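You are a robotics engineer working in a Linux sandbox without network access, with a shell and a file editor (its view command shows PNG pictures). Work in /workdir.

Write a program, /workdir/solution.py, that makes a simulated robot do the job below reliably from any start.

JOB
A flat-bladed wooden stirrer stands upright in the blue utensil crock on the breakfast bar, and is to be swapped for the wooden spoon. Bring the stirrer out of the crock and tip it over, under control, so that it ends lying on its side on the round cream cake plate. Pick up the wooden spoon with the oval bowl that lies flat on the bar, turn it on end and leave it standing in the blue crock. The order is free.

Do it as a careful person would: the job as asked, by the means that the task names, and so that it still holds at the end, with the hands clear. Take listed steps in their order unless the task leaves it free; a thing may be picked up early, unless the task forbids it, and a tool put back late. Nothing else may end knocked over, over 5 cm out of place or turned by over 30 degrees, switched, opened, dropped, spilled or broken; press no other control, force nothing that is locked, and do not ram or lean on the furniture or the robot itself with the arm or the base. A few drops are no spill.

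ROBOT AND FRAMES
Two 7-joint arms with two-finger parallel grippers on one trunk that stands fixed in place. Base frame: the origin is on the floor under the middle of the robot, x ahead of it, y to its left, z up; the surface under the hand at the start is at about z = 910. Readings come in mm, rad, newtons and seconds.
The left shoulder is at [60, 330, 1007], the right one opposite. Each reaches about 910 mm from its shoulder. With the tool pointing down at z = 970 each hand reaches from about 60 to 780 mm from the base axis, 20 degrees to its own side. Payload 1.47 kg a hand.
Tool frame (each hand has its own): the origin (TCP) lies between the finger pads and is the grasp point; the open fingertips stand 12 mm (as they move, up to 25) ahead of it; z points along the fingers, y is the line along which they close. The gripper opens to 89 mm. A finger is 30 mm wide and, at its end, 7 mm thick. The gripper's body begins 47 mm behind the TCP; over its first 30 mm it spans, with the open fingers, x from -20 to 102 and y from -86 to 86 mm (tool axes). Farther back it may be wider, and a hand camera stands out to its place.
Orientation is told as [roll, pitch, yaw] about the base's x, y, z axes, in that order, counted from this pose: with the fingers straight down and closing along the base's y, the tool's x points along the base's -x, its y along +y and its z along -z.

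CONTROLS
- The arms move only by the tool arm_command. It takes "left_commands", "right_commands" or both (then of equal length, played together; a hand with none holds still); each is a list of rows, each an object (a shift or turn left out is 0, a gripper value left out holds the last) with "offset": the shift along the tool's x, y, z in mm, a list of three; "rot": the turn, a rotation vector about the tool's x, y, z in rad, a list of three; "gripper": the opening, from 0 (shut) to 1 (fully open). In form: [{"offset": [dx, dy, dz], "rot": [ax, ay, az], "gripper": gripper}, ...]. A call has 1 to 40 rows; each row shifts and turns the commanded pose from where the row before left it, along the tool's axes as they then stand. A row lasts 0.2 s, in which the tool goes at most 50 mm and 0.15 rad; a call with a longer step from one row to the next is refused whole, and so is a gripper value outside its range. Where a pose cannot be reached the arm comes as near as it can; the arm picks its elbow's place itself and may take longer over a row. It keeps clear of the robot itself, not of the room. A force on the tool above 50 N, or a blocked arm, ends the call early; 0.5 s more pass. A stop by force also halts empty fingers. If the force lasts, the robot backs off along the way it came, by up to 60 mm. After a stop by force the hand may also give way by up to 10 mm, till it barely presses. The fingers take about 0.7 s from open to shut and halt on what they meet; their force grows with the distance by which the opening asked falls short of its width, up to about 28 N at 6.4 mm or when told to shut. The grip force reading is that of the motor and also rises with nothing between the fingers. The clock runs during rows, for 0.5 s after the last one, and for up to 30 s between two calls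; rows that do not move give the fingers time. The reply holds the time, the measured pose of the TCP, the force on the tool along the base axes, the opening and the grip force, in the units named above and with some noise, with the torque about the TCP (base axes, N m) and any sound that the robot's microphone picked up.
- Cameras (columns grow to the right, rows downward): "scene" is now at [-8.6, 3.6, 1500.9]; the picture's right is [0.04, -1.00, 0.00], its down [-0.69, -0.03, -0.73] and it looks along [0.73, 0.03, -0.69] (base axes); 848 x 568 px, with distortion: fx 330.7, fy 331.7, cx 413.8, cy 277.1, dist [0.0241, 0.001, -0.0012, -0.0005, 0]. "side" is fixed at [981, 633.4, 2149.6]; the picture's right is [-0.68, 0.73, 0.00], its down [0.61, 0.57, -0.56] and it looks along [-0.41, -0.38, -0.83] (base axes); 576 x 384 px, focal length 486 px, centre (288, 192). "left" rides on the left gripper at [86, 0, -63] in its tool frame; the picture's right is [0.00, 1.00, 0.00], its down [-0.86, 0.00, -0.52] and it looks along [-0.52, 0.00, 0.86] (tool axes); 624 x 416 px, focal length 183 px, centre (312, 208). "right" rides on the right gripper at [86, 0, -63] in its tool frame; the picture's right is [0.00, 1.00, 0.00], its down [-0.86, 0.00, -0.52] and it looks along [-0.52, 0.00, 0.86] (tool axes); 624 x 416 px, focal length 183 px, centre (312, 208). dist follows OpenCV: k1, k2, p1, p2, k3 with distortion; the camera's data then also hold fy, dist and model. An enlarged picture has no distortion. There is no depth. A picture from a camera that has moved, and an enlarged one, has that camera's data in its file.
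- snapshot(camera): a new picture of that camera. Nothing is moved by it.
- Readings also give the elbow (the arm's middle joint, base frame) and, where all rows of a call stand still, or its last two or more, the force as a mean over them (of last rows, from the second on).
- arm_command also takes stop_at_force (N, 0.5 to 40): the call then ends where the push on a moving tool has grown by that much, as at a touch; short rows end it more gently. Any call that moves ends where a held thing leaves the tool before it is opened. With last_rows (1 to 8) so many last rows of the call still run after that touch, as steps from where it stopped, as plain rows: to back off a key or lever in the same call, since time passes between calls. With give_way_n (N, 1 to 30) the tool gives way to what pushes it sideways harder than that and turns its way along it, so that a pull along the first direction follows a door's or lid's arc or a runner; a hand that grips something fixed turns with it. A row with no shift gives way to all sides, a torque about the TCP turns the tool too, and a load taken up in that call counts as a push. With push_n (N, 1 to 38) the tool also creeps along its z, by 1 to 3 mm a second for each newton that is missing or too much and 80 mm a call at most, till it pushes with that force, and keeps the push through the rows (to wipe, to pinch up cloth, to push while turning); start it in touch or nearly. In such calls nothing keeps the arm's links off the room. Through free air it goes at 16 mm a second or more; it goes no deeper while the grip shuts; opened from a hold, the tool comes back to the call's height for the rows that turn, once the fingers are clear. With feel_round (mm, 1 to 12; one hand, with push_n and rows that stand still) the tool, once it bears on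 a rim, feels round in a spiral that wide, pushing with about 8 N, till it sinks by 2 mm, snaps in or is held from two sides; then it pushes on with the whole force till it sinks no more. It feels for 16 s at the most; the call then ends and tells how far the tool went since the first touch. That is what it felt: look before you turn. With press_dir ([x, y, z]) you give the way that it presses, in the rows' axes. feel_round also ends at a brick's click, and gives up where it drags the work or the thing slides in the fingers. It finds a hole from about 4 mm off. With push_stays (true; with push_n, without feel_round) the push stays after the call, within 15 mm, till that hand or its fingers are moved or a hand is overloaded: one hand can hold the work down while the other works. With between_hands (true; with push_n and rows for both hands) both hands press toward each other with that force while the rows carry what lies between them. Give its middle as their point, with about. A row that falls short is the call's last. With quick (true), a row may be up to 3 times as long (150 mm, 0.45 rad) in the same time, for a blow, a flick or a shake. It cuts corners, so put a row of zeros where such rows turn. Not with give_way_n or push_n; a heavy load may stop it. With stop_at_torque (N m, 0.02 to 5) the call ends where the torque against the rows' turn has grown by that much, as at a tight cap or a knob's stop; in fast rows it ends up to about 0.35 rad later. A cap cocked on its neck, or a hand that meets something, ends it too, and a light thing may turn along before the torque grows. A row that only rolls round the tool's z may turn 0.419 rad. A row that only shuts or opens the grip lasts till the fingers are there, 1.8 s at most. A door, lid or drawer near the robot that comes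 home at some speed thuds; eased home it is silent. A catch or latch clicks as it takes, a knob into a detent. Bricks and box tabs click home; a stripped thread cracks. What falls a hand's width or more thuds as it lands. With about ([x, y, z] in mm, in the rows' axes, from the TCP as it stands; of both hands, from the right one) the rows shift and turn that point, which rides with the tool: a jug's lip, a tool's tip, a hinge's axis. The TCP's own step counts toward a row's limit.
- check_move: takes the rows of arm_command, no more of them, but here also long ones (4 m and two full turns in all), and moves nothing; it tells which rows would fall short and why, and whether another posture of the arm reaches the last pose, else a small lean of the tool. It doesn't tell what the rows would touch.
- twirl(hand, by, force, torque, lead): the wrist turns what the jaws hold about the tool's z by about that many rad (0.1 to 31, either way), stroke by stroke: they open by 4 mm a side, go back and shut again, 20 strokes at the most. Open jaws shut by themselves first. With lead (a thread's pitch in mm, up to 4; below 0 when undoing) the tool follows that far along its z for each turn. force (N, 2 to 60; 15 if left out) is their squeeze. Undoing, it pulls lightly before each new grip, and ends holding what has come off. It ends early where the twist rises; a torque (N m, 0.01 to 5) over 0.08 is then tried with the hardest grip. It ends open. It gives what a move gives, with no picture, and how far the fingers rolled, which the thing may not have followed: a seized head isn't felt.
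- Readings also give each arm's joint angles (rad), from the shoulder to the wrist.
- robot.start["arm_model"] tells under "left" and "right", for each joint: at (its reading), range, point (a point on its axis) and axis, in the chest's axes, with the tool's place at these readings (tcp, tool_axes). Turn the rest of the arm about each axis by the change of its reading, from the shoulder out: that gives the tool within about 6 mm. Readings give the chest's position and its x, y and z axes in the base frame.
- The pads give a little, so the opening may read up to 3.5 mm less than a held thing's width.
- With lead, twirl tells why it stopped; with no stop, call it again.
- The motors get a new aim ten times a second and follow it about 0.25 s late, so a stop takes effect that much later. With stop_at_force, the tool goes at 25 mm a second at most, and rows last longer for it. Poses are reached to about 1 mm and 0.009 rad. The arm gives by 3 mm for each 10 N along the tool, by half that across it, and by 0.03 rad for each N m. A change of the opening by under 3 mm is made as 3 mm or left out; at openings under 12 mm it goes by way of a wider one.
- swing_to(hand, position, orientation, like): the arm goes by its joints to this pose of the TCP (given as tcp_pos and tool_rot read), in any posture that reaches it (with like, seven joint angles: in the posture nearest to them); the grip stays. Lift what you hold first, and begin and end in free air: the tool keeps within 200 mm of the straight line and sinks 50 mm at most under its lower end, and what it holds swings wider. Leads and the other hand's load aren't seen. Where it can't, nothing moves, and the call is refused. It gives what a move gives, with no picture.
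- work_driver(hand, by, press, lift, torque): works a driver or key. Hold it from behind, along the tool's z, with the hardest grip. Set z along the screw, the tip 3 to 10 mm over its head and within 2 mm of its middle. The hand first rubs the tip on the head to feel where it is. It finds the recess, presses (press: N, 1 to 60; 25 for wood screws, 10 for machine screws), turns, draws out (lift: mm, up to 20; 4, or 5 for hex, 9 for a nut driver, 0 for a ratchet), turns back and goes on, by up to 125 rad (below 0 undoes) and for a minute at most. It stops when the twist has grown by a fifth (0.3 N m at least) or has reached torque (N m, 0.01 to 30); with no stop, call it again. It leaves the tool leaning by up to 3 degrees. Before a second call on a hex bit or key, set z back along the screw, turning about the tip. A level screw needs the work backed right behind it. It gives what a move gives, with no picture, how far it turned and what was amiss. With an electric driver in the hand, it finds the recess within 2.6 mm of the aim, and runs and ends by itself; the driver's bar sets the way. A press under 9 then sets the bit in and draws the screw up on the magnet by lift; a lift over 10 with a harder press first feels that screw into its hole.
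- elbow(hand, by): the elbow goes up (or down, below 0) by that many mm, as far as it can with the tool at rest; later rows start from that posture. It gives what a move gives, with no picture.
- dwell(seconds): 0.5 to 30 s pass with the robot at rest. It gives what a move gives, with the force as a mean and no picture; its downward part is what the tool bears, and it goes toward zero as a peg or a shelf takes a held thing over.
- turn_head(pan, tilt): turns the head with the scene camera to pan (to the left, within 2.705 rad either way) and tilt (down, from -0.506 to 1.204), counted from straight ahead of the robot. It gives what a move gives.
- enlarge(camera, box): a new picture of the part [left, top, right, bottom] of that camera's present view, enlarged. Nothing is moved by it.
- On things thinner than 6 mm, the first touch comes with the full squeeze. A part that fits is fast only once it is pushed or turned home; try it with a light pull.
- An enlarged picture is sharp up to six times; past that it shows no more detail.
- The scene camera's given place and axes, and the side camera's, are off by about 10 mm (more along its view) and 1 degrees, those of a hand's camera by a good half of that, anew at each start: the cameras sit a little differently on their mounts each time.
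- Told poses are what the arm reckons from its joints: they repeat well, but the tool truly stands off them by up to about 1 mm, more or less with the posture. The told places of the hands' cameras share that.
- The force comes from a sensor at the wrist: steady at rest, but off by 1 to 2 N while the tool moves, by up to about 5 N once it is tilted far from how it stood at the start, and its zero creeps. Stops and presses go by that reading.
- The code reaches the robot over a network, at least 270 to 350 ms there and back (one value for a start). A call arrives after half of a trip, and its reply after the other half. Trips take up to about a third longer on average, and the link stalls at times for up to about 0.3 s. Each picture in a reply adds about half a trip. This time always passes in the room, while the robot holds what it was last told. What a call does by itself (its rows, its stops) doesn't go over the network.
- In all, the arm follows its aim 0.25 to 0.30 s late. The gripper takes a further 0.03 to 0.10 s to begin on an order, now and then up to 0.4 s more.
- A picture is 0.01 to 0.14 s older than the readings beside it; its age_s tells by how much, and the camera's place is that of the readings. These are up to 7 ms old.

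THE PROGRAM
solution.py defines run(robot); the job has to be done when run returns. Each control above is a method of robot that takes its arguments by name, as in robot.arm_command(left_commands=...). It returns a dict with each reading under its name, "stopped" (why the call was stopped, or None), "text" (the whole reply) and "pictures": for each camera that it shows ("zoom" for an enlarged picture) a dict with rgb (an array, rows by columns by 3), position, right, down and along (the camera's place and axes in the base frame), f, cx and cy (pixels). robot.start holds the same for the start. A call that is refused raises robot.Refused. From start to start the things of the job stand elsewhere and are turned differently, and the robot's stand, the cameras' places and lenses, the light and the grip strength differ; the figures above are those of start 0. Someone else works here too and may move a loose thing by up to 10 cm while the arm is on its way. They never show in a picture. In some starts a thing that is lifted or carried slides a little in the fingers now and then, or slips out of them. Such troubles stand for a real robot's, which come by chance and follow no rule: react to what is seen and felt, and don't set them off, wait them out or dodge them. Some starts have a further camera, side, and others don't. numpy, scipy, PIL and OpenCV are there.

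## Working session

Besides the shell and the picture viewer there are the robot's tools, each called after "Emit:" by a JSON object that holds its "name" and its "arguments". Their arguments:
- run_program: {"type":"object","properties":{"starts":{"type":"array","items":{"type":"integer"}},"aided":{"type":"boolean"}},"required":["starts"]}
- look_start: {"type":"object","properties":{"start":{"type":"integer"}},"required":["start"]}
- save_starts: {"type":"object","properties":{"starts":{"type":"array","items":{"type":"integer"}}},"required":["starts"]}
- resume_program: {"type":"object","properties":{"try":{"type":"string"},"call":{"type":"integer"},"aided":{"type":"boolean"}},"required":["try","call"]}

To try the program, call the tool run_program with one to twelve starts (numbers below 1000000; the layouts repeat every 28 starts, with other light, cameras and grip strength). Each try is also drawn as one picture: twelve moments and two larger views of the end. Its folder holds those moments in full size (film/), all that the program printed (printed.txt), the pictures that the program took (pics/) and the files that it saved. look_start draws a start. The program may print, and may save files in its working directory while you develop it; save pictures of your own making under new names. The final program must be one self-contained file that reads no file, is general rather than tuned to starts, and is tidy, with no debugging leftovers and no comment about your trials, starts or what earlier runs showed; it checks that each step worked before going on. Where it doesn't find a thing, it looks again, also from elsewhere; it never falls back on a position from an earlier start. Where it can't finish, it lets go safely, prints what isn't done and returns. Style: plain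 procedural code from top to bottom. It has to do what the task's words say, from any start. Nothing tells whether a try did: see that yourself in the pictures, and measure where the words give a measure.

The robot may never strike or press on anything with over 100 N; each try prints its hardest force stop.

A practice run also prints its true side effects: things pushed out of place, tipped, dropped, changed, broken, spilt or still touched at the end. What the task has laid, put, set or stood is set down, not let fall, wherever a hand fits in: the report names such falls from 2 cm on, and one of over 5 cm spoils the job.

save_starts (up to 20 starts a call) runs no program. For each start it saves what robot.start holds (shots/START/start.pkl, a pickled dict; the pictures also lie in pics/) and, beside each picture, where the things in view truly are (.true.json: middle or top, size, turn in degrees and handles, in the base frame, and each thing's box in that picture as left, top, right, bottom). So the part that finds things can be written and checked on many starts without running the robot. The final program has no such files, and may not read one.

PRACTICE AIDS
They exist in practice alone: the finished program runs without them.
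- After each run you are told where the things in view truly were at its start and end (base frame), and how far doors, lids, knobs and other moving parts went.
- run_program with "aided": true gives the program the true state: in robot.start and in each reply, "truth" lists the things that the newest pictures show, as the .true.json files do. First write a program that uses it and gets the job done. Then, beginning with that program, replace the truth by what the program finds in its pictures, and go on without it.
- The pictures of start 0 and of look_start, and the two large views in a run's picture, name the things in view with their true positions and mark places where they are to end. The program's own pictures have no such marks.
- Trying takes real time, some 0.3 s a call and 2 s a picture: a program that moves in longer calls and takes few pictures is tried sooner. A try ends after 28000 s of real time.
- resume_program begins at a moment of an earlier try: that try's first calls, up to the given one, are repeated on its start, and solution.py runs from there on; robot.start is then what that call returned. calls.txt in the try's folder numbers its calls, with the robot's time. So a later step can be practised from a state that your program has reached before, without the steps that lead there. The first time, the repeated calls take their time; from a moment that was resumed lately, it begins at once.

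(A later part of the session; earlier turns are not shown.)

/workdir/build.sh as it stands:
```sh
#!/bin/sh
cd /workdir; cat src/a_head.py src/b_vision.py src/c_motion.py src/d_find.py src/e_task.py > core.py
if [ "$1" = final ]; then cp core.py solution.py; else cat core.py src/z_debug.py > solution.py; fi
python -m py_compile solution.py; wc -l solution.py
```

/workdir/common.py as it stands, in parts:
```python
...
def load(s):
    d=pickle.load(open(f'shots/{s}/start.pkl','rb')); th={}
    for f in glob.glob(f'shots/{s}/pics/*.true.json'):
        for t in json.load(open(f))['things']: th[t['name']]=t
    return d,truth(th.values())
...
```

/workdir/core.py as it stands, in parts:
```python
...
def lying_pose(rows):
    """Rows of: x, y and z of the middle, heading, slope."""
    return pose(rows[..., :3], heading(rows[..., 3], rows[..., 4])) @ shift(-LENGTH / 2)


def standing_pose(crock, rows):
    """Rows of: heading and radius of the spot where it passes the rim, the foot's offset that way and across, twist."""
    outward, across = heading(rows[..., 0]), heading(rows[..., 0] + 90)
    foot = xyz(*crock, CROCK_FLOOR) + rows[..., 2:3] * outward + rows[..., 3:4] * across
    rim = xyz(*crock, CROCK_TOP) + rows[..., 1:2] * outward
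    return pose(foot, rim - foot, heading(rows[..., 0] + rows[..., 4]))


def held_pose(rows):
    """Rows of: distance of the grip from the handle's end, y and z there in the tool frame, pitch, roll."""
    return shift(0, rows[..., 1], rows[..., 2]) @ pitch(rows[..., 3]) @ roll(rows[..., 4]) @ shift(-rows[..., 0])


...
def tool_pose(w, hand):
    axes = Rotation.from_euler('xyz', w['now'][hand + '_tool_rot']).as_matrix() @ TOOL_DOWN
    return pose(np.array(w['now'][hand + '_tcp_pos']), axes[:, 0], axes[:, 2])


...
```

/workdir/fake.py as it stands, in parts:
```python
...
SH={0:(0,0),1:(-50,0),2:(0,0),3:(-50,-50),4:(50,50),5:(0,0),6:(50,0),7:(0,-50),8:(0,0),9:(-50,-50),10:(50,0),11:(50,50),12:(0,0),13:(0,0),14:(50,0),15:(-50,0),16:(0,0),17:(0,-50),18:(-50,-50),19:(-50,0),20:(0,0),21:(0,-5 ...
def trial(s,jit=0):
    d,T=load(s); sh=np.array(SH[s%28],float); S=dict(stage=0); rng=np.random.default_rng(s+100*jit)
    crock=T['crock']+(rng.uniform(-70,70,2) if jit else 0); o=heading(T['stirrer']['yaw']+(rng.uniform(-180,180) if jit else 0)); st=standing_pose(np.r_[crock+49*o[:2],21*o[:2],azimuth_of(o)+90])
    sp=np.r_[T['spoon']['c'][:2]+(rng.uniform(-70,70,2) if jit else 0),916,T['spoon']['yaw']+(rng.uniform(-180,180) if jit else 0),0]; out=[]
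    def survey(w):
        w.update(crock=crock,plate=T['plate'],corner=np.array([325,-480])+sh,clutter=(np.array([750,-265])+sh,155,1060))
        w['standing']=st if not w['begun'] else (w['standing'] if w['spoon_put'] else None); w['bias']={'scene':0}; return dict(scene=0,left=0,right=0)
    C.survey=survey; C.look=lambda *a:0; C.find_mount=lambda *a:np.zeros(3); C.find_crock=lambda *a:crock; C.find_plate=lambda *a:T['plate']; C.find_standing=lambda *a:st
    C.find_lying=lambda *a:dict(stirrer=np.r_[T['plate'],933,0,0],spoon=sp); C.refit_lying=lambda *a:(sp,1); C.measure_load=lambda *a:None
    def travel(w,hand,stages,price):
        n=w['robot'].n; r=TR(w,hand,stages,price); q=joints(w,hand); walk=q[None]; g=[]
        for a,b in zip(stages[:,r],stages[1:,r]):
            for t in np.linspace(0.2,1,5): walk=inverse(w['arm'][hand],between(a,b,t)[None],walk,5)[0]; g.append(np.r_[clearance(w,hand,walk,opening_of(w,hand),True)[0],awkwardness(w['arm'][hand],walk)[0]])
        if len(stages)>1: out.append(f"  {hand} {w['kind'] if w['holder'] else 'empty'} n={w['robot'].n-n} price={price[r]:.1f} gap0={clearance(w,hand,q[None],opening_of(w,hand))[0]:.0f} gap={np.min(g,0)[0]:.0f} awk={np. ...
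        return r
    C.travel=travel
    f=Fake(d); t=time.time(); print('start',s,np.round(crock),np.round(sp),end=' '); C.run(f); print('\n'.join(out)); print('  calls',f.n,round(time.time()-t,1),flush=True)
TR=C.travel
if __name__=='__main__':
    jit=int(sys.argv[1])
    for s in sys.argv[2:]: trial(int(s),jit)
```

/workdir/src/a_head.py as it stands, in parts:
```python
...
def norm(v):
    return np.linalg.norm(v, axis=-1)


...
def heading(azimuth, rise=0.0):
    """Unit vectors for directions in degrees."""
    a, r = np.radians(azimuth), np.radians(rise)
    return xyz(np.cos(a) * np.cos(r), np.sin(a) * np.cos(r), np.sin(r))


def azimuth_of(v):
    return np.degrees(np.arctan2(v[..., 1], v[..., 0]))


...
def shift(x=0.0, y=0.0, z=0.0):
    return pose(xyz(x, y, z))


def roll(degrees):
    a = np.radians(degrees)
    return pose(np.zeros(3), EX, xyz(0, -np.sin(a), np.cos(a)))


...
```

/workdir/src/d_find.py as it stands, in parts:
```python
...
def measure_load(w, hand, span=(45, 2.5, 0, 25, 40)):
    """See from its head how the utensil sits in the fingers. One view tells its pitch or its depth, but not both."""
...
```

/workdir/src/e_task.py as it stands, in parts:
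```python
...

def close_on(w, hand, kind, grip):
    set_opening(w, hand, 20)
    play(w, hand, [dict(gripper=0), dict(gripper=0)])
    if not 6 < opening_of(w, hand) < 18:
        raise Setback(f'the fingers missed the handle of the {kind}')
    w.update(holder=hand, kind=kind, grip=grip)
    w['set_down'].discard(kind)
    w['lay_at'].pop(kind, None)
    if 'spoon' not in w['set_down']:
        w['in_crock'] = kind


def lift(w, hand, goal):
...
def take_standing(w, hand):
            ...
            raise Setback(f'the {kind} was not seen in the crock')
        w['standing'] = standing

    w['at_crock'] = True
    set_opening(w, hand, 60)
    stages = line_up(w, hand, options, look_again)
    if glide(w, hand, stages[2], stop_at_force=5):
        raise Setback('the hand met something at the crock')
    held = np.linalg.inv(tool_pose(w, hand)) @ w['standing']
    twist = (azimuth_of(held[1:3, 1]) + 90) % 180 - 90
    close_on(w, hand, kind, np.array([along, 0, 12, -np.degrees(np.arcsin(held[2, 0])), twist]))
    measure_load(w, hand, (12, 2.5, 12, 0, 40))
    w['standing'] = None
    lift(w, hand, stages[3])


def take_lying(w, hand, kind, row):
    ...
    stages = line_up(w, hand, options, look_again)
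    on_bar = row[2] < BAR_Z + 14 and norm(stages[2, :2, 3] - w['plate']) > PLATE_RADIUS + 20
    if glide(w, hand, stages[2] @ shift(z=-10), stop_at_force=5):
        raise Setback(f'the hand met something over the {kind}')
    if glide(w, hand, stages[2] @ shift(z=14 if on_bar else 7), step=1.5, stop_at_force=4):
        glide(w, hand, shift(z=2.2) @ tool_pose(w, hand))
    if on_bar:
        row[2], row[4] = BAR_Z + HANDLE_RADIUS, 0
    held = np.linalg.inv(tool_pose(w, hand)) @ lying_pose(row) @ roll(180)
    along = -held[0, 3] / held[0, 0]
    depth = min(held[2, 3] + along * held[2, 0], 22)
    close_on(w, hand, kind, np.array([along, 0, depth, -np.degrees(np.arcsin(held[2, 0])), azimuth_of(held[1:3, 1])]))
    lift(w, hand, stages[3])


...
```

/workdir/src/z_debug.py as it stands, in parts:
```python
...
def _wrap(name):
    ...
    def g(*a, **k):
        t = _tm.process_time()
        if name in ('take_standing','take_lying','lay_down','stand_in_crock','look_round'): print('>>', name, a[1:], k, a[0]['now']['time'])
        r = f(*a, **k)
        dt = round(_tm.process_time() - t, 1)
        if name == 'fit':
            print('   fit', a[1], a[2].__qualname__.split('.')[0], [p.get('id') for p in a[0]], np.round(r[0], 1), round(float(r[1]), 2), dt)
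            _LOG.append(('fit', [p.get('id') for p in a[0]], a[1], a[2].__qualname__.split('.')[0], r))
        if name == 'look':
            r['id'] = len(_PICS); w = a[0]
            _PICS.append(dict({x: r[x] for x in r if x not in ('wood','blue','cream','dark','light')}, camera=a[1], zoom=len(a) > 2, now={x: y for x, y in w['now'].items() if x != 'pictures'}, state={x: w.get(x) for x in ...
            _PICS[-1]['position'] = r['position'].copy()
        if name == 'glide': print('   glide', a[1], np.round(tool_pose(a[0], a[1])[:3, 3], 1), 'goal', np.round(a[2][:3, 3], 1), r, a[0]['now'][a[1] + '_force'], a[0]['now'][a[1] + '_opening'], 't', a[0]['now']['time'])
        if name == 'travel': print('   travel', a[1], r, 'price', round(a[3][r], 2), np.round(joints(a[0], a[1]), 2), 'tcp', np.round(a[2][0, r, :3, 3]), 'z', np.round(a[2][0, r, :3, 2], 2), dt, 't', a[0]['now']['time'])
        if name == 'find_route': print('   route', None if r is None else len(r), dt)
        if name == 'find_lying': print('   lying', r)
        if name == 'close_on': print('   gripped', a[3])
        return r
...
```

```bash
cd /workdir && python - <<'EOF'
def sub(path, old, new):
    s=open(path).read(); assert s.count(old)==1,(path,old,s.count(old)); open(path,'w').write(s.replace(old,new))
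E='src/e_task.py'
sub(E,"    measure_load(w, hand, (12, 2.5, 12, 0, 40))\n","")
sub(E,"""        w['in_crock'] = kind
""","""        w['in_crock'] = kind
    measure_load(w, hand, (14, 2.5, 12, 0, 40))
""")
sub(E,"""    held = np.linalg.inv(tool_pose(w, hand)) @ w['standing']
    twist = (azimuth_of(held[1:3, 1]) + 90) % 180 - 90
    close_on(w, hand, kind, np.array([along, 0, 12, -np.degrees(np.arcsin(held[2, 0])), twist]))
""","""    close_on(w, hand, kind, w['standing'])
""")
sub(E,"""    held = np.linalg.inv(tool_pose(w, hand)) @ lying_pose(row) @ roll(180)
    along = -held[0, 3] / held[0, 0]
    depth = min(held[2, 3] + along * held[2, 0], 22)
    close_on(w, hand, kind, np.array([along, 0, depth, -np.degrees(np.arcsin(held[2, 0])), azimuth_of(held[1:3, 1])]))
""","""    close_on(w, hand, kind, lying_pose(row))
""")
sub(E,"""def close_on(w, hand, kind, grip):
    set_opening""","""def close_on(w, hand, kind, place):
    \"\"\"Shut the fingers on the handle of the utensil that has this pose, and note how it sits in them.\"\"\"
    held = np.linalg.inv(tool_pose(w, hand)) @ place
    along, twist = -held[0, 3] / held[0, 0], (azimuth_of(held[1:3, 1]) + 90) % 180 - 90
    grip = np.array([along, 0, held[2, 3] + along * held[2, 0], -np.degrees(np.arcsin(held[2, 0])), twist])
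    set_opening""")
sub('src/z_debug.py',"print('   gripped', a[3])","print('   gripped', a[0]['grip'])")
s=open('fake.py').read(); i,j=s.index('def trial'),s.index('    def travel')
s=s[:i]+'''def trial(s,jit=0):
    d,T=load(s); sh=np.array(SH[s%28],float); rng=np.random.default_rng(s+100*jit); out=[]; J=lambda n:rng.uniform(-1,1,n)*(jit>0)
    while True:
        crock=T['crock']+70*J(2); plate=T['plate']+50*J(2)*(jit>=10); sp=np.r_[T['spoon']['c'][:2]+70*J(2),916,T['spoon']['yaw']+180*J(1),0]
        ends=sp[:2]+np.linspace(-150,150,11)[:,None]*heading(sp[3])[:2]
        if norm(crock-plate)>200 and norm(crock-sh-[750,-265])>220 and crock[0]>390+sh[0] and norm(ends-crock).min()>85 and norm(plate-sh-[750,-265])>275 and (plate>sh+[420,-380]).all() or not jit: break
    stance=np.array([T['stirrer']['yaw']+180*J(1)[0],49,28,0,90])
    if jit>=20: stance[2:]=[rng.choice([-43,0]),0,rng.uniform(0,180)]
    W=dict(stand=standing_pose(crock,stance),lying=dict(spoon=sp))
    if jit>=30:
        W['stand']=None
        while True:
            r=np.r_[rng.uniform([380,-300],[650,150])+sh,916,rng.uniform(-180,180),0]; ends=r[:2]+np.linspace(-150,150,11)[:,None]*heading(r[3])[:2]
            if norm(ends-crock).min()>70 and norm(ends-sh-[750,-265]).min()>160 and norm(ends-plate).min()>130: break
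        W['lying']['stirrer']=r
    def survey(w,cam):
        w.update(crock=crock,plate=plate,corner=np.array([325,-480])+sh,clutter=(np.array([750,-265])+sh,155,1060))
        w['standing']=W['stand']; w['bias']={'scene':0}; return dict(W['lying'])
    def close_on(w,hand,kind,place):
        CL(w,hand,kind,place)
        if W['lying'].pop(kind,None) is None: W['stand']=None
    def let_go(w,hand):
        m=tool_pose(w,hand)@held_pose(w['grip'])
        if m[2,0]>0.7: W['stand']=m
        else: W['lying'][w['kind']]=np.r_[(m@shift(149))[:3,3],azimuth_of(m[:3,0]),0]
        LG(w,hand)
    C.survey=survey; C.look=lambda *a:0; C.find_mount=lambda *a:np.zeros(3); C.find_crock=lambda *a:crock; C.find_plate=lambda *a:plate; C.find_standing=lambda *a:W['stand']
    C.refit_lying=lambda p,k,*a:(W['lying'][k],1); C.measure_load=lambda *a:None; C.close_on=close_on; C.let_go=let_go
'''+s[j:]
s=s.replace("TR=C.travel","TR=C.travel; CL=C.close_on; LG=C.let_go").replace("print('start',s,np.round(crock),np.round(sp),end=' ')","print('start',s,np.round(crock),np.round(sp),stance,W['lying'].get('stirrer',''),end=' ')")
open('fake.py','w').write(s)
EOF
./build.sh; export OMP_NUM_THREADS=1; python fake.py 0 $(seq 0 2 27) > o1.txt 2>&1 & python fake.py 0 $(seq 1 2 27) > o2.txt 2>&1; wait; cat o1.txt o2.txt | cut -c1-170
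```

```text
1030 solution.py
start 0 [548. 142.] [ 520.  379.  916. -162.    0.] [-132.   49.   28.    0.   90.]  Done: the stirrer lies on the plate and the spoon stands in the crock.
  right empty n=2 price=1.0 gap0=33 gap=32 awk=0.4 q=[-0.11  0.11  0.21  2.03  1.53  1.51 -2.23] z=[-0.07  1.   -0.04] x=[-0.1   0.04  0.99]
  right stirrer n=3 price=0.0 gap0=67 gap=17 awk=0.1 q=[ 0.1  -0.33  0.28  2.13 -0.31  1.26 -0.38] z=[ 0.21 -0.33 -0.92] x=[ 0.68  0.73 -0.1 ]
  left empty n=3 price=0.0 gap0=114 gap=30 awk=0.6 q=[ 1.14 -0.44 -1.01  1.99 -0.37  1.41 -2.59] z=[-0.  0. -1.] x=[-0.95 -0.31  0.  ]
  left spoon n=3 price=0.0 gap0=36 gap=20 awk=0.3 q=[ 0.16 -0.09 -0.27  1.84  1.56  1.52 -1.76] z=[ 0.15 -0.98  0.16] x=[-0.02  0.15  0.99]
  calls 55 17.4
start 2 [551. 127.] [ 507.  328.  916. -149.    0.] [141.  49.  28.   0.  90.]  Done: the stirrer lies on the plate and the spoon stands in the crock.
  right empty n=6 price=0.0 gap0=57 gap=30 awk=0.1 q=[ 0.54 -0.01  0.44  2.67  0.25 -1.12 -0.25] z=[0.73 0.68 0.02] x=[-0.11  0.09  0.99]
  right stirrer n=3 price=0.0 gap0=58 gap=19 awk=0.0 q=[ 0.11 -0.29  0.01  2.08 -0.07  1.23 -1.08] z=[ 0.13 -0.06 -0.99] x=[ 0.34  0.94 -0.01]
  left empty n=2 price=0.0 gap0=79 gap=30 awk=0.1 q=[ 0.13 -0.23 -0.06  2.03 -0.01  1.34 -2.53] z=[-0.  0. -1.] x=[-0.86 -0.52  0.  ]
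  left spoon n=3 price=0.0 gap0=36 gap=20 awk=0.3 q=[-0.06 -0.06 -0.04  1.82  1.58  1.53 -1.76] z=[ 0.13 -0.98  0.16] x=[-0.02  0.15  0.99]
  calls 57 15.4
start 4 [555.  42.] [606. 485. 916. -96.   0.] [-110.   49.   28.    0.   90.]  Done: the stirrer lies on the plate and the spoon stands in the crock.
  right empty n=3 price=0.0 gap0=41 gap=25 awk=0.5 q=[ 0.42  0.29  1.05  2.   -1.61  1.94  2.31] z=[ 0.92 -0.39 -0.01] x=[-0.05 -0.13  0.99]
  right stirrer n=3 price=0.0 gap0=35 gap=21 awk=0.0 q=[ 0.36  0.11 -0.35  1.62 -0.    1.45  0.54] z=[-0.04 -0.04 -1.  ] x=[ 0.87 -0.5  -0.01]
  left empty n=2 price=0.0 gap0=121 gap=30 awk=0.1 q=[-0.13  0.26 -0.09  1.46  0.02  1.42 -1.9 ] z=[-0.  0. -1.] x=[-0.1  -0.99  0.  ]
  left spoon n=3 price=0.0 gap0=36 gap=20 awk=0.3 q=[-0.12  0.23  0.22  1.48  1.51  1.65 -1.7 ] z=[-0.17 -0.97  0.16] x=[0.03 0.15 0.99]
  calls 58 16.1
start 6 [543. -35.] [643. 317. 916. -45.   0.] [150.  49.  28.   0.  90.]  Done: the stirrer lies on the plate and the spoon stands in the crock.
  right empty n=2 price=0.1 gap0=67 gap=18 awk=0.4 q=[-0.09 -0.44 -0.02  2.6   1.66  1.37 -2.3 ] z=[ 0.32  0.95 -0.03] x=[-0.12  0.07  0.99]
  right stirrer n=3 price=0.0 gap0=76 gap=18 awk=0.0 q=[ 0.04  0.11  0.04  1.6   0.07  1.62 -1.15] z=[-0.19  0.06 -0.98] x=[ 0.34  0.94 -0.01]
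  left empty n=3 price=0.0 gap0=121 gap=30 awk=0.1 q=[ 0.11  0.54 -0.06  1.06  0.03  1.55 -0.73] z=[-0. -0. -1.] x=[ 0.71 -0.71  0.  ]
  left spoon n=3 price=0.0 gap0=36 gap=20 awk=0.3 q=[ 0.01  0.35  0.27  1.33  1.48  1.6  -1.67] z=[-0.29 -0.94  0.16] x=[0.05 0.15 0.99]
  calls 58 17.8
start 8 [398.  31.] [653. 493. 916. 103.   0.] [-29.  49.  28.   0.  90.]  Done: the stirrer lies on the plate and the spoon stands in the crock.
  right empty n=2 price=0.1 gap0=63 gap=33 awk=0.4 q=[-0.1  -0.45 -0.05  2.67  1.64  1.51 -2.09] z=[0.23 0.97 0.04] x=[ 0.12 -0.07  0.99]
  right stirrer n=3 price=0.0 gap0=58 gap=16 awk=0.0 q=[-0.01  0.05  0.03  1.67  0.09  1.68 -1.2 ] z=[-0.26  0.08 -0.96] x=[ 0.34  0.94 -0.01]
  left empty n=3 price=0.0 gap0=121 gap=30 awk=0.1 q=[-0.2   0.56 -0.23  1.03  0.12  1.56  1.4 ] z=[ 0.  0. -1.] x=[-0.22  0.97  0.  ]
  left spoon n=5 price=0.0 gap0=36 gap=20 awk=0.3 q=[-0.04  0.02  0.16  1.72  1.49  2.   -1.76] z=[-0.52 -0.84  0.16] x=[0.08 0.13 0.99]
  calls 60 15.5
start 10 [698.  84.] [557. 394. 916. -12.   0.] [-68.  49.  28.   0.  90.]  Done: the stirrer lies on the plate and the spoon stands in the crock.
  right empty n=5 price=0.1 gap0=46 gap=31 awk=0.1 q=[ 0.15  0.23  0.28  2.36 -0.17 -1.04  0.16] z=[0.84 0.54 0.03] x=[ 0.05 -0.13  0.99]
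  right stirrer n=3 price=0.0 gap0=58 gap=18 awk=0.0 q=[ 0.04  0.15 -0.01  1.55  0.06  1.63 -1.19] z=[-0.18  0.05 -0.98] x=[ 0.34  0.94 -0.01]
  left empty n=2 price=0.0 gap0=121 gap=30 awk=0.0 q=[-0.    0.22 -0.11  1.52  0.03  1.41 -0.33] z=[-0. -0. -1.] x=[ 0.98 -0.21  0.  ]
  left spoon n=3 price=0.0 gap0=36 gap=20 awk=0.4 q=[-0.12  0.47  0.22  1.16  1.48  1.34 -1.62] z=[ 0.15 -0.98  0.16] x=[-0.02  0.15  0.99]
  calls 59 15.9
start 12 [554.  76.] [643. 381. 916. 147.   0.] [-7. 49. 28.  0. 90.]  Done: the stirrer lies on the plate and the spoon stands in the crock.
  right empty n=2 price=0.1 gap0=40 gap=34 awk=0.3 q=[-0.15  0.1   0.24  1.95  1.53  1.27 -1.88] z=[ 0.16  0.98 -0.15] x=[0.16 0.12 0.98]
  right stirrer n=3 price=0.0 gap0=94 gap=20 awk=0.0 q=[ 0.13 -0.22  0.29  1.98 -0.1   1.41 -0.96] z=[ 0.03 -0.16 -0.99] x=[ 0.18  0.97 -0.15]
  left empty n=3 price=0.0 gap0=121 gap=30 awk=0.1 q=[ 0.02  0.26 -0.19  1.46  0.05  1.42  2.4 ] z=[ 0.  0. -1.] x=[-0.84  0.54  0.  ]
  left spoon n=3 price=0.0 gap0=36 gap=20 awk=0.4 q=[ 0.69  0.01  0.25  1.73 -1.58  1.51  1.75] z=[0.83 0.53 0.16] x=[-0.13 -0.08  0.99]
  calls 59 16.3
start 14 [741. -31.] [518. 358. 916. -11.   0.] [58. 49. 28.  0. 90.]  Done: the stirrer lies on the plate and the spoon stands in the crock.
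  right empty n=6 price=0.0 gap0=53 gap=23 awk=0.5 q=[ 1.02  0.64 -0.1   1.32 -1.57  1.38  1.83] z=[ 0.9  -0.44 -0.01] x=[0.07 0.12 0.99]
  right stirrer n=3 price=0.0 gap0=48 gap=20 awk=0.0 q=[ 0.11 -0.12 -0.19  1.9   0.04  1.28  0.96] z=[ 0.08  0.06 -1.  ] x=[ 0.5  -0.87 -0.01]
  left empty n=2 price=0.0 gap0=121 gap=30 awk=0.0 q=[ 0.02  0.07 -0.06  1.7   0.    1.37 -0.23] z=[-0. -0. -1.] x=[ 0.98 -0.19  0.  ]
  left spoon n=3 price=0.0 gap0=36 gap=20 awk=0.5 q=[ 0.17  0.54  0.21  1.05  1.48  0.83 -1.59] z=[ 0.37 -0.92  0.16] x=[-0.06  0.14  0.99]
  calls 60 15.8
start 16 [727. 169.] [485. 304. 916. 162.   0.] [-52.  49.  28.   0.  90.]  Done: the stirrer lies on the plate and the spoon stands in the crock.
  right empty n=6 price=0.0 gap0=64 gap=25 awk=0.2 q=[ 0.22  0.43  0.35  2.04 -0.14 -0.86  0.08] z=[ 0.8  0.6 -0. ] x=[ 0.08 -0.11  0.99]
  right stirrer n=3 price=0.0 gap0=58 gap=21 awk=0.0 q=[ 0.17 -0.2  -0.07  1.97 -0.03  1.36 -1.12] z=[ 0.02 -0.02 -1.  ] x=[ 0.34  0.94 -0.01]
  left empty n=4 price=0.0 gap0=50 gap=30 awk=0.4 q=[-0.85 -0.45  0.71  2.1   0.29  1.4   2.59] z=[ 0.  0. -1.] x=[-0.95  0.31  0.  ]
  left spoon n=3 price=0.0 gap0=36 gap=20 awk=0.5 q=[ 0.36  0.31  0.23  1.37 -1.68  1.23  1.68] z=[0.79 0.59 0.16] x=[-0.13 -0.09  0.99]
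  calls 61 17.3
start 18 [482. -46.] [ 427.  287.  916. -158.    0.] [65. 49. 28.  0. 90.]  Done: the stirrer lies on the plate and the spoon stands in the crock.
  right empty n=6 price=0.2 gap0=42 gap=35 awk=0.4 q=[ 1.01  0.5   0.52  1.49 -1.46  2.12  1.93] z=[ 0.79 -0.6  -0.11] x=[0.17 0.04 0.98]
  right stirrer n=3 price=0.0 gap0=58 gap=18 awk=0.1 q=[ 0.25 -0.47 -0.13  2.23 -0.29  1.29 -1.  ] z=[ 0.12 -0.21 -0.97] x=[ 0.36  0.92 -0.15]
  left empty n=2 price=0.0 gap0=121 gap=30 awk=0.2 q=[ 0.27 -0.5  -0.07  2.26 -0.04  1.38 -2.54] z=[-0.  0. -1.] x=[-0.93 -0.37  0.  ]
  left spoon n=3 price=0.0 gap0=36 gap=20 awk=0.3 q=[ 0.15  0.04  0.13  1.7   1.58  1.49 -1.74] z=[-0.2  -0.97  0.16] x=[0.03 0.15 0.99]
  calls 58 21.2
start 20 [448.  12.] [701. 222. 916. 154.   0.] [-78.  49.  28.   0.  90.]  Done: the stirrer lies on the plate and the spoon stands in the crock.
  right empty n=4 price=0.3 gap0=32 gap=31 awk=0.7 q=[ 0.34 -1.22  0.54  2.85 -0.41  0.31  1.11] z=[ 0.93  0.23 -0.27] x=[ 0.3  -0.07  0.95]
  right stirrer n=3 price=0.0 gap0=58 gap=20 awk=0.0 q=[ 0.05 -0.07  0.17  1.83 -0.24  1.53 -0.97] z=[-0.09 -0.27 -0.96] x=[ 0.33  0.9  -0.29]
  left empty n=4 price=0.0 gap0=106 gap=30 awk=0.4 q=[ 0.62  0.62 -0.8   1.09  0.43  1.59  2.62] z=[ 0.  0. -1.] x=[-0.9   0.44  0.  ]
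  left spoon n=6 price=0.0 gap0=36 gap=20 awk=0.3 q=[ 0.11  0.01  0.03  1.74  1.53  1.77 -1.75] z=[-0.33 -0.93  0.16] x=[0.05 0.15 0.99]
  calls 63 15.8
start 22 [695.  65.] [525. 279. 916.  31.   0.] [-82.  49.  28.   0.  90.]  Done: the stirrer lies on the plate and the spoon stands in the crock.
  right empty n=6 price=0.4 gap0=43 gap=28 awk=0.1 q=[ 0.54  0.27  0.35  2.27  0.74 -1.15 -0.34] z=[0.98 0.2  0.01] x=[ 0.02 -0.14  0.99]
  right stirrer n=6 price=0.0 gap0=60 gap=20 awk=0.0 q=[ 0.19 -0.31  0.04  2.06  0.06  1.44 -0.65] z=[-0.06  0.03 -1.  ] x=[ 0.64  0.77 -0.01]
  left empty n=2 price=0.0 gap0=121 gap=30 awk=0.0 q=[ 0.11  0.08 -0.06  1.7   0.    1.37  0.59] z=[ 0. -0. -1.] x=[0.86 0.52 0.  ]
  left spoon n=3 price=0.0 gap0=36 gap=20 awk=0.5 q=[ 0.62  0.32  0.1   1.36 -1.64  1.2   1.68] z=[0.88 0.45 0.16] x=[-0.14 -0.07  0.99]
  calls 61 16.1
start 24 [680.  61.] [ 663.  223.  916. -176.    0.] [-148.   49.   28.    0.   90.]  Done: the stirrer lies on the plate and the spoon stands in the crock.
  right empty n=2 price=0.8 gap0=33 gap=32 awk=0.4 q=[-0.33  0.24  0.33  1.87  1.53  1.39 -2.2 ] z=[ 0.14  0.99 -0.05] x=[-0.1   0.07  0.99]
  right stirrer n=3 price=0.0 gap0=59 gap=16 awk=0.1 q=[-0.07 -0.27  0.13  2.14 -0.27  0.99 -1.01] z=[ 0.31 -0.24 -0.92] x=[ 0.39  0.91 -0.11]
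  left empty n=3 price=0.0 gap0=58 gap=30 awk=0.4 q=[-0.5   0.49  0.97  1.35 -0.4   1.51 -2.64] z=[-0.  0. -1.] x=[-1.   -0.07  0.  ]
  left spoon n=3 price=0.0 gap0=36 gap=20 awk=0.4 q=[-0.25  0.46  0.46  1.21  1.39  1.28 -1.63] z=[ 0.11 -0.98  0.16] x=[-0.02  0.15  0.99]
  calls 56 16.4
start 26 [568. 170.] [ 392.  412.  916. -107.    0.] [80. 49. 28.  0. 90.]  Done: the stirrer lies on the plate and the spoon stands in the crock.
  right empty n=6 price=0.0 gap0=42 gap=24 awk=0.6 q=[ 0.98  0.59  0.52  1.48 -1.83  1.64  1.86] z=[ 1.   -0.1  -0.01] x=[0.02 0.13 0.99]
  right stirrer n=3 price=0.0 gap0=41 gap=20 awk=0.1 q=[-0.27 -0.39  0.2   2.15  0.07  1.3   1.82] z=[ 0.08 -0.02 -1.  ] x=[-0.34 -0.94 -0.01]
  left empty n=2 price=0.0 gap0=114 gap=30 awk=0.1 q=[ 0.07 -0.54 -0.15  2.28 -0.08  1.4  -1.91] z=[-0.  0. -1.] x=[-0.29 -0.96  0.  ]
  left spoon n=3 price=0.0 gap0=36 gap=20 awk=0.3 q=[-0.11 -0.06 -0.07  1.81  1.57  1.53 -1.75] z=[ 0.21 -0.96  0.16] x=[-0.03  0.15  0.99]
  calls 58 18.4
start 1 [553.  85.] [729. 423. 916. -52.   0.] [111.  49.  28.   0.  90.]  Done: the stirrer lies on the plate and the spoon stands in the crock.
  right empty n=6 price=0.0 gap0=59 gap=20 awk=0.2 q=[ 0.63  0.05  0.57  2.52  0.77 -1.12 -0.55] z=[ 0.87  0.5  -0.02] x=[-0.05  0.13  0.99]
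  right stirrer n=3 price=0.0 gap0=58 gap=19 awk=0.0 q=[ 0.05 -0.22  0.    1.96  0.05  1.55 -1.17] z=[-0.15  0.04 -0.99] x=[ 0.34  0.94 -0.01]
  left empty n=3 price=1.3 gap0=115 gap=25 awk=0.1 q=[-0.04  0.64 -0.08  0.95  0.05  1.39 -1.02] z=[ 0.16  0.02 -0.99] x=[ 0.6  -0.79  0.09]
  left spoon n=3 price=0.0 gap0=36 gap=18 awk=0.3 q=[-0.17  0.15  0.15  1.62  1.61  1.71 -1.77] z=[-0.11 -0.96  0.24] x=[0.03 0.24 0.97]
  calls 60 17.2
start 3 [504. -50.] [456. 351. 916.  23.   0.] [-145.   49.   28.    0.   90.]  Done: the stirrer lies on the plate and the spoon stands in the crock.
  right empty n=5 price=0.2 gap0=41 gap=35 awk=0.4 q=[ 0.87  0.41  0.67  1.61 -1.33  2.27  2.32] z=[ 0.68 -0.72 -0.12] x=[-0.02 -0.18  0.98]
  right stirrer n=3 price=0.0 gap0=45 gap=19 awk=0.2 q=[-0.17 -0.59 -0.18  2.32  0.02  1.25  1.75] z=[ 0.18  0.07 -0.98] x=[-0.48 -0.86 -0.15]
  left empty n=2 price=0.0 gap0=121 gap=30 awk=0.0 q=[-0.08 -0.14 -0.01  1.94 -0.    1.34  0.32] z=[ 0. -0. -1.] x=[0.92 0.39 0.  ]
  left spoon n=3 price=0.0 gap0=36 gap=20 awk=0.3 q=[ 0.03  0.27  0.27  1.43  1.49  1.63 -1.69] z=[-0.35 -0.92  0.16] x=[0.05 0.15 0.99]
  calls 59 14.9
start 5 [555.  75.] [ 476.  451.  916. -118.    0.] [-93.  49.  28.   0.  90.]  Done: the stirrer lies on the plate and the spoon stands in the crock.
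  right empty n=3 price=0.3 gap0=43 gap=35 awk=0.3 q=[ 0.63 -0.2   0.54  2.11 -1.28  1.19  2.  ] z=[ 0.95 -0.14 -0.29] x=[ 0.26 -0.18  0.95]
  right stirrer n=3 price=0.0 gap0=59 gap=18 awk=0.0 q=[ 0.22 -0.14  0.06  1.91 -0.28  1.5  -0.71] z=[-0.04 -0.31 -0.95] x=[ 0.51  0.81 -0.28]
  left empty n=2 price=0.0 gap0=116 gap=30 awk=0.1 q=[ 0.   -0.26 -0.19  2.05 -0.05  1.34 -2.22] z=[-0.  0. -1.] x=[-0.47 -0.88  0.  ]
  left spoon n=3 price=0.0 gap0=36 gap=20 awk=0.3 q=[-0.02  0.02  0.04  1.73  1.58  1.51 -1.75] z=[ 0.05 -0.99  0.16] x=[-0.01  0.16  0.99]
  calls 54 15.0
start 7 [427.  80.] [592. 311. 916. -53.   0.] [-32.  49.  28.   0.  90.]  Done: the stirrer lies on the plate and the spoon stands in the crock.
  right empty n=3 price=0.0 gap0=84 gap=31 awk=0.5 q=[ 0.04 -0.57  0.11  2.74  1.95  1.2  -2.09] z=[0.37 0.93 0.02] x=[ 0.12 -0.07  0.99]
  right stirrer n=3 price=0.0 gap0=49 gap=18 awk=0.0 q=[-0.06 -0.05  0.03  1.79  0.07  1.57 -1.09] z=[-0.16  0.08 -0.98] x=[ 0.5   0.87 -0.01]
  left empty n=2 price=0.0 gap0=121 gap=30 awk=0.0 q=[ 0.11  0.29 -0.02  1.42  0.01  1.43 -0.83] z=[-0. -0. -1.] x=[ 0.6 -0.8  0. ]
  left spoon n=3 price=0.0 gap0=36 gap=20 awk=0.3 q=[ 0.   -0.16 -0.03  1.92  1.51  1.85 -1.77] z=[-0.24 -0.96  0.16] x=[0.04 0.15 0.99]
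  calls 55 18.0
start 9 [372. -34.] [ 474.  192.  916. -157.    0.] [-168.   49.   28.    0.   90.]  Done: the stirrer lies on the plate and the spoon stands in the crock.
  right empty n=2 price=0.0 gap0=76 gap=25 awk=0.3 q=[-0.19 -0.21 -0.17  2.4   1.18  2.01 -2.41] z=[-0.23  0.97 -0.  ] x=[-0.13 -0.03  0.99]
  right stirrer n=3 price=0.0 gap0=58 gap=21 awk=0.1 q=[-0.11 -0.34  0.06  2.08  0.02  1.42 -1.28] z=[-0.03 -0.   -1.  ] x=[ 0.34  0.94 -0.01]
  left empty n=2 price=0.0 gap0=94 gap=30 awk=0.1 q=[ 0.28 -0.25  0.09  2.05  0.02  1.34 -2.37] z=[-0.  0. -1.] x=[-0.92 -0.39  0.  ]
  left spoon n=3 price=0.0 gap0=36 gap=20 awk=0.3 q=[ 0.16 -0.06  0.12  1.81  1.53  1.8  -1.76] z=[-0.48 -0.86  0.16] x=[0.08 0.14 0.99]
  calls 54 14.6
start 11 [482.  69.] [771. 390. 916. 124.   0.] [-158.   49.   28.    0.   90.]  Done: the stirrer lies on the plate and the spoon stands in the crock.
  right empty n=4 price=0.0 gap0=37 gap=25 awk=0.3 q=[ 0.23  0.31 -0.29  1.82  1.39  2.   -2.31] z=[-0.4   0.92 -0.  ] x=[-0.13 -0.05  0.99]
  right stirrer n=3 price=0.0 gap0=47 gap=21 awk=0.0 q=[ 0.29 -0.01  0.08  1.76  0.    1.42 -1.03] z=[-0.03 -0.01 -1.  ] x=[ 0.17  0.98 -0.01]
  left empty n=3 price=0.6 gap0=116 gap=25 awk=0.4 q=[-0.03  0.72 -0.16  0.79  0.04  1.5   2.02] z=[ 0.12  0.08 -0.99] x=[-0.56  0.83  0.  ]
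  left spoon n=5 price=0.0 gap0=36 gap=20 awk=0.3 q=[-0.15  0.15  0.17  1.57  1.49  1.93 -1.73] z=[-0.37 -0.92  0.16] x=[0.06 0.14 0.99]
  calls 61 15.7
start 13 [400.  71.] [594. 463. 916. -49.   0.] [140.  49.  28.   0.  90.]  Done: the stirrer lies on the plate and the spoon stands in the crock.
  right empty n=3 price=0.4 gap0=44 gap=34 awk=0.5 q=[ 0.25 -1.06  0.36  2.72  1.54  0.78 -1.53] z=[ 0.37  0.87 -0.32] x=[-0.    0.34  0.94]
  right stirrer n=3 price=0.0 gap0=82 gap=14 awk=0.0 q=[ 0.11  0.08  0.16  1.64 -0.14  1.84 -1.18] z=[-0.36 -0.23 -0.91] x=[ 0.08  0.96 -0.27]
  left empty n=2 price=0.0 gap0=121 gap=30 awk=0.1 q=[-0.09  0.34 -0.11  1.36  0.04  1.45 -1.06] z=[-0. -0. -1.] x=[ 0.66 -0.75  0.  ]
  left spoon n=3 price=0.0 gap0=36 gap=20 awk=0.3 q=[-0.17 -0.05  0.16  1.8   1.49  2.05 -1.77] z=[-0.45 -0.88  0.16] x=[0.07 0.14 0.99]
  calls 57 15.8
start 15 [525. 103.] [501. 372. 916. -78.   0.] [144.  49.  28.   0.  90.]  Done: the stirrer lies on the plate and the spoon stands in the crock.
  right empty n=6 price=0.1 gap0=53 gap=31 awk=0.1 q=[ 0.52 -0.12  0.47  2.8   0.26 -1.14 -0.19] z=[0.73 0.68 0.03] x=[-0.11  0.08  0.99]
  right stirrer n=3 price=0.0 gap0=57 gap=18 awk=0.1 q=[ 0.17 -0.5  -0.02  2.27 -0.12  1.21 -1.03] z=[ 0.17 -0.08 -0.98] x=[ 0.34  0.94 -0.01]
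  left empty n=2 price=0.0 gap0=65 gap=30 awk=0.0 q=[ 0.04 -0.1  -0.04  1.9  -0.    1.34 -1.36] z=[-0. -0. -1.] x=[ 0.21 -0.98  0.  ]
  left spoon n=3 price=0.0 gap0=36 gap=20 awk=0.3 q=[-0.14  0.05  0.07  1.69  1.54  1.75 -1.74] z=[-0.1  -0.98  0.16] x=[0.02 0.16 0.99]
  calls 58 15.3
start 17 [679. -17.] [716. 172. 916. 166.   0.] [-53.  49.  28.   0.  90.]  Done: the stirrer lies on the plate and the spoon stands in the crock.
  right empty n=5 price=0.0 gap0=63 gap=19 awk=0.0 q=[ 0.05  0.04  0.21  2.53 -0.25 -0.99  0.26] z=[ 0.89  0.45 -0.02] x=[ 0.08 -0.11  0.99]
  right stirrer n=3 price=0.0 gap0=58 gap=18 awk=0.1 q=[ 0.07 -0.33 -0.06  2.13 -0.1   1.18 -1.18] z=[ 0.16 -0.07 -0.98] x=[ 0.34  0.94 -0.01]
  left empty n=4 price=0.0 gap0=83 gap=30 awk=1.3 q=[-0.27  0.93  1.31  0.84 -0.93  1.82 -2.81] z=[ 0.  0. -1.] x=[-0.97  0.24  0.  ]
  left spoon n=4 price=0.0 gap0=36 gap=20 awk=0.4 q=[-0.08  0.62  0.48  0.98  1.29  1.24 -1.55] z=[ 0.01 -0.99  0.16] x=[-0.    0.16  0.99]
  calls 63 16.0
start 19 [663. 118.] [389. 141. 916. -17.   0.] [175.  49.  28.   0.  90.]  Done: the stirrer lies on the plate and the spoon stands in the crock.
  right empty n=2 price=0.3 gap0=70 gap=35 awk=0.3 q=[-0.12 -0.01  0.4   1.98  1.53  0.97 -2.02] z=[ 0.26  0.93 -0.25] x=[-0.07  0.28  0.96]
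  right stirrer n=3 price=0.0 gap0=55 gap=18 awk=0.0 q=[ 0.14 -0.23  0.22  1.99 -0.21  1.57 -0.48] z=[-0.08 -0.31 -0.95] x=[ 0.65  0.71 -0.28]
  left empty n=1 price=0.0 gap0=71 gap=30 awk=0.0 q=[ 0.29 -0.2   0.19  2.    0.04  1.34  0.17] z=[-0. -0. -1.] x=[ 0.96 -0.29  0.  ]
  left spoon n=3 price=0.0 gap0=36 gap=20 awk=0.4 q=[-0.16  0.29  0.14  1.4   1.55  1.4  -1.69] z=[ 0.18 -0.97  0.16] x=[-0.03  0.15  0.99]
  calls 54 15.8
start 21 [745.  65.] [558. 322. 916.  60.   0.] [-177.   49.   28.    0.   90.]  Done: the stirrer lies on the plate and the spoon stands in the crock.
  right empty n=3 price=0.7 gap0=55 gap=35 awk=0.3 q=[-0.2   0.3   0.34  1.62  1.34  1.15 -1.97] z=[ 0.2   0.95 -0.24] x=[-0.08  0.26  0.96]
  right stirrer n=3 price=0.0 gap0=92 gap=16 awk=0.0 q=[ 0.14 -0.11  0.27  1.88 -0.29  1.54 -0.4 ] z=[-0.03 -0.35 -0.94] x=[ 0.66  0.7  -0.28]
  left empty n=2 price=0.0 gap0=121 gap=30 awk=0.0 q=[ 0.05  0.14 -0.12  1.62  0.02  1.38  0.98] z=[ 0. -0. -1.] x=[0.5  0.87 0.  ]
  left spoon n=3 price=0.0 gap0=36 gap=20 awk=0.5 q=[ 0.65  0.51 -0.02  1.09 -1.58  1.14  1.6 ] z=[0.86 0.48 0.16] x=[-0.14 -0.08  0.99]
  calls 57 16.9
start 23 [453. -17.] [513. 289. 916. 144.   0.] [158.  49.  28.   0.  90.]  Done: the stirrer lies on the plate and the spoon stands in the crock.
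  right empty n=2 price=0.0 gap0=57 gap=19 awk=0.5 q=[-0.04 -0.64 -0.11  2.74  1.53  1.46 -2.24] z=[ 0.2   0.98 -0.02] x=[-0.13  0.05  0.99]
  right stirrer n=3 price=0.0 gap0=58 gap=18 awk=0.0 q=[-0.02 -0.2   0.06  1.94  0.07  1.57 -1.19] z=[-0.17  0.05 -0.98] x=[ 0.34  0.94 -0.01]
  left empty n=4 price=0.0 gap0=118 gap=30 awk=0.1 q=[-0.06 -0.21  0.08  2.01  0.02  1.34  2.54] z=[ 0.  0. -1.] x=[-0.81  0.59  0.  ]
  left spoon n=6 price=0.0 gap0=36 gap=20 awk=0.3 q=[ 0.04  0.07  0.17  1.67  1.53  1.73 -1.74] z=[-0.36 -0.92  0.16] x=[0.06 0.15 0.99]
  calls 60 15.3
start 25 [560. 132.] [ 785.  432.  916. -100.    0.] [25. 49. 28.  0. 90.]  Done: the stirrer lies on the plate and the spoon stands in the crock.
  right empty n=3 price=0.4 gap0=43 gap=22 awk=0.3 q=[ 0.04  0.42  0.2   1.49  1.36  1.34 -1.75] z=[-0.07  0.98 -0.19] x=[0.12 0.2  0.97]
  right stirrer n=3 price=0.0 gap0=43 gap=13 awk=0.0 q=[-0.   -0.19  0.31  2.04 -0.33  1.09 -0.76] z=[ 0.3  -0.27 -0.92] x=[ 0.39  0.91 -0.14]
  left empty n=3 price=2.6 gap0=109 gap=19 awk=0.2 q=[-0.13  0.54  0.    1.16  0.09  1.18 -1.89] z=[ 0.27 -0.05 -0.96] x=[-0.17 -0.98  0.  ]
  left spoon n=3 price=0.0 gap0=36 gap=20 awk=0.3 q=[-0.23  0.11  0.11  1.62  1.53  1.72 -1.73] z=[-0.03 -0.99  0.16] x=[0.   0.16 0.99]
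  calls 57 16.7
start 27 [768.  83.] [640. 449. 916. -67.   0.] [-124.   49.   28.    0.   90.]  Done: the stirrer lies on the plate and the spoon stands in the crock.
  right empty n=5 price=0.5 gap0=64 gap=32 awk=0.6 q=[ 0.92  0.5   0.11  1.58 -1.75  1.43  2.22] z=[ 0.94 -0.34  0.03] x=[-0.08 -0.11  0.99]
  right stirrer n=3 price=0.0 gap0=50 gap=17 awk=0.0 q=[ 0.12 -0.25 -0.2   2.07  0.11  1.12  0.93] z=[ 0.21  0.13 -0.97] x=[ 0.5  -0.87 -0.01]
  left empty n=3 price=0.0 gap0=121 gap=30 awk=0.1 q=[-0.09  0.47 -0.07  1.16  0.03  1.51 -1.32] z=[-0. -0. -1.] x=[ 0.39 -0.92  0.  ]
  left spoon n=3 price=0.0 gap0=36 gap=20 awk=0.4 q=[-0.06  0.6   0.24  0.97  1.43  1.07 -1.56] z=[ 0.35 -0.92  0.16] x=[-0.06  0.15  0.99]
  calls 59 16.8
```

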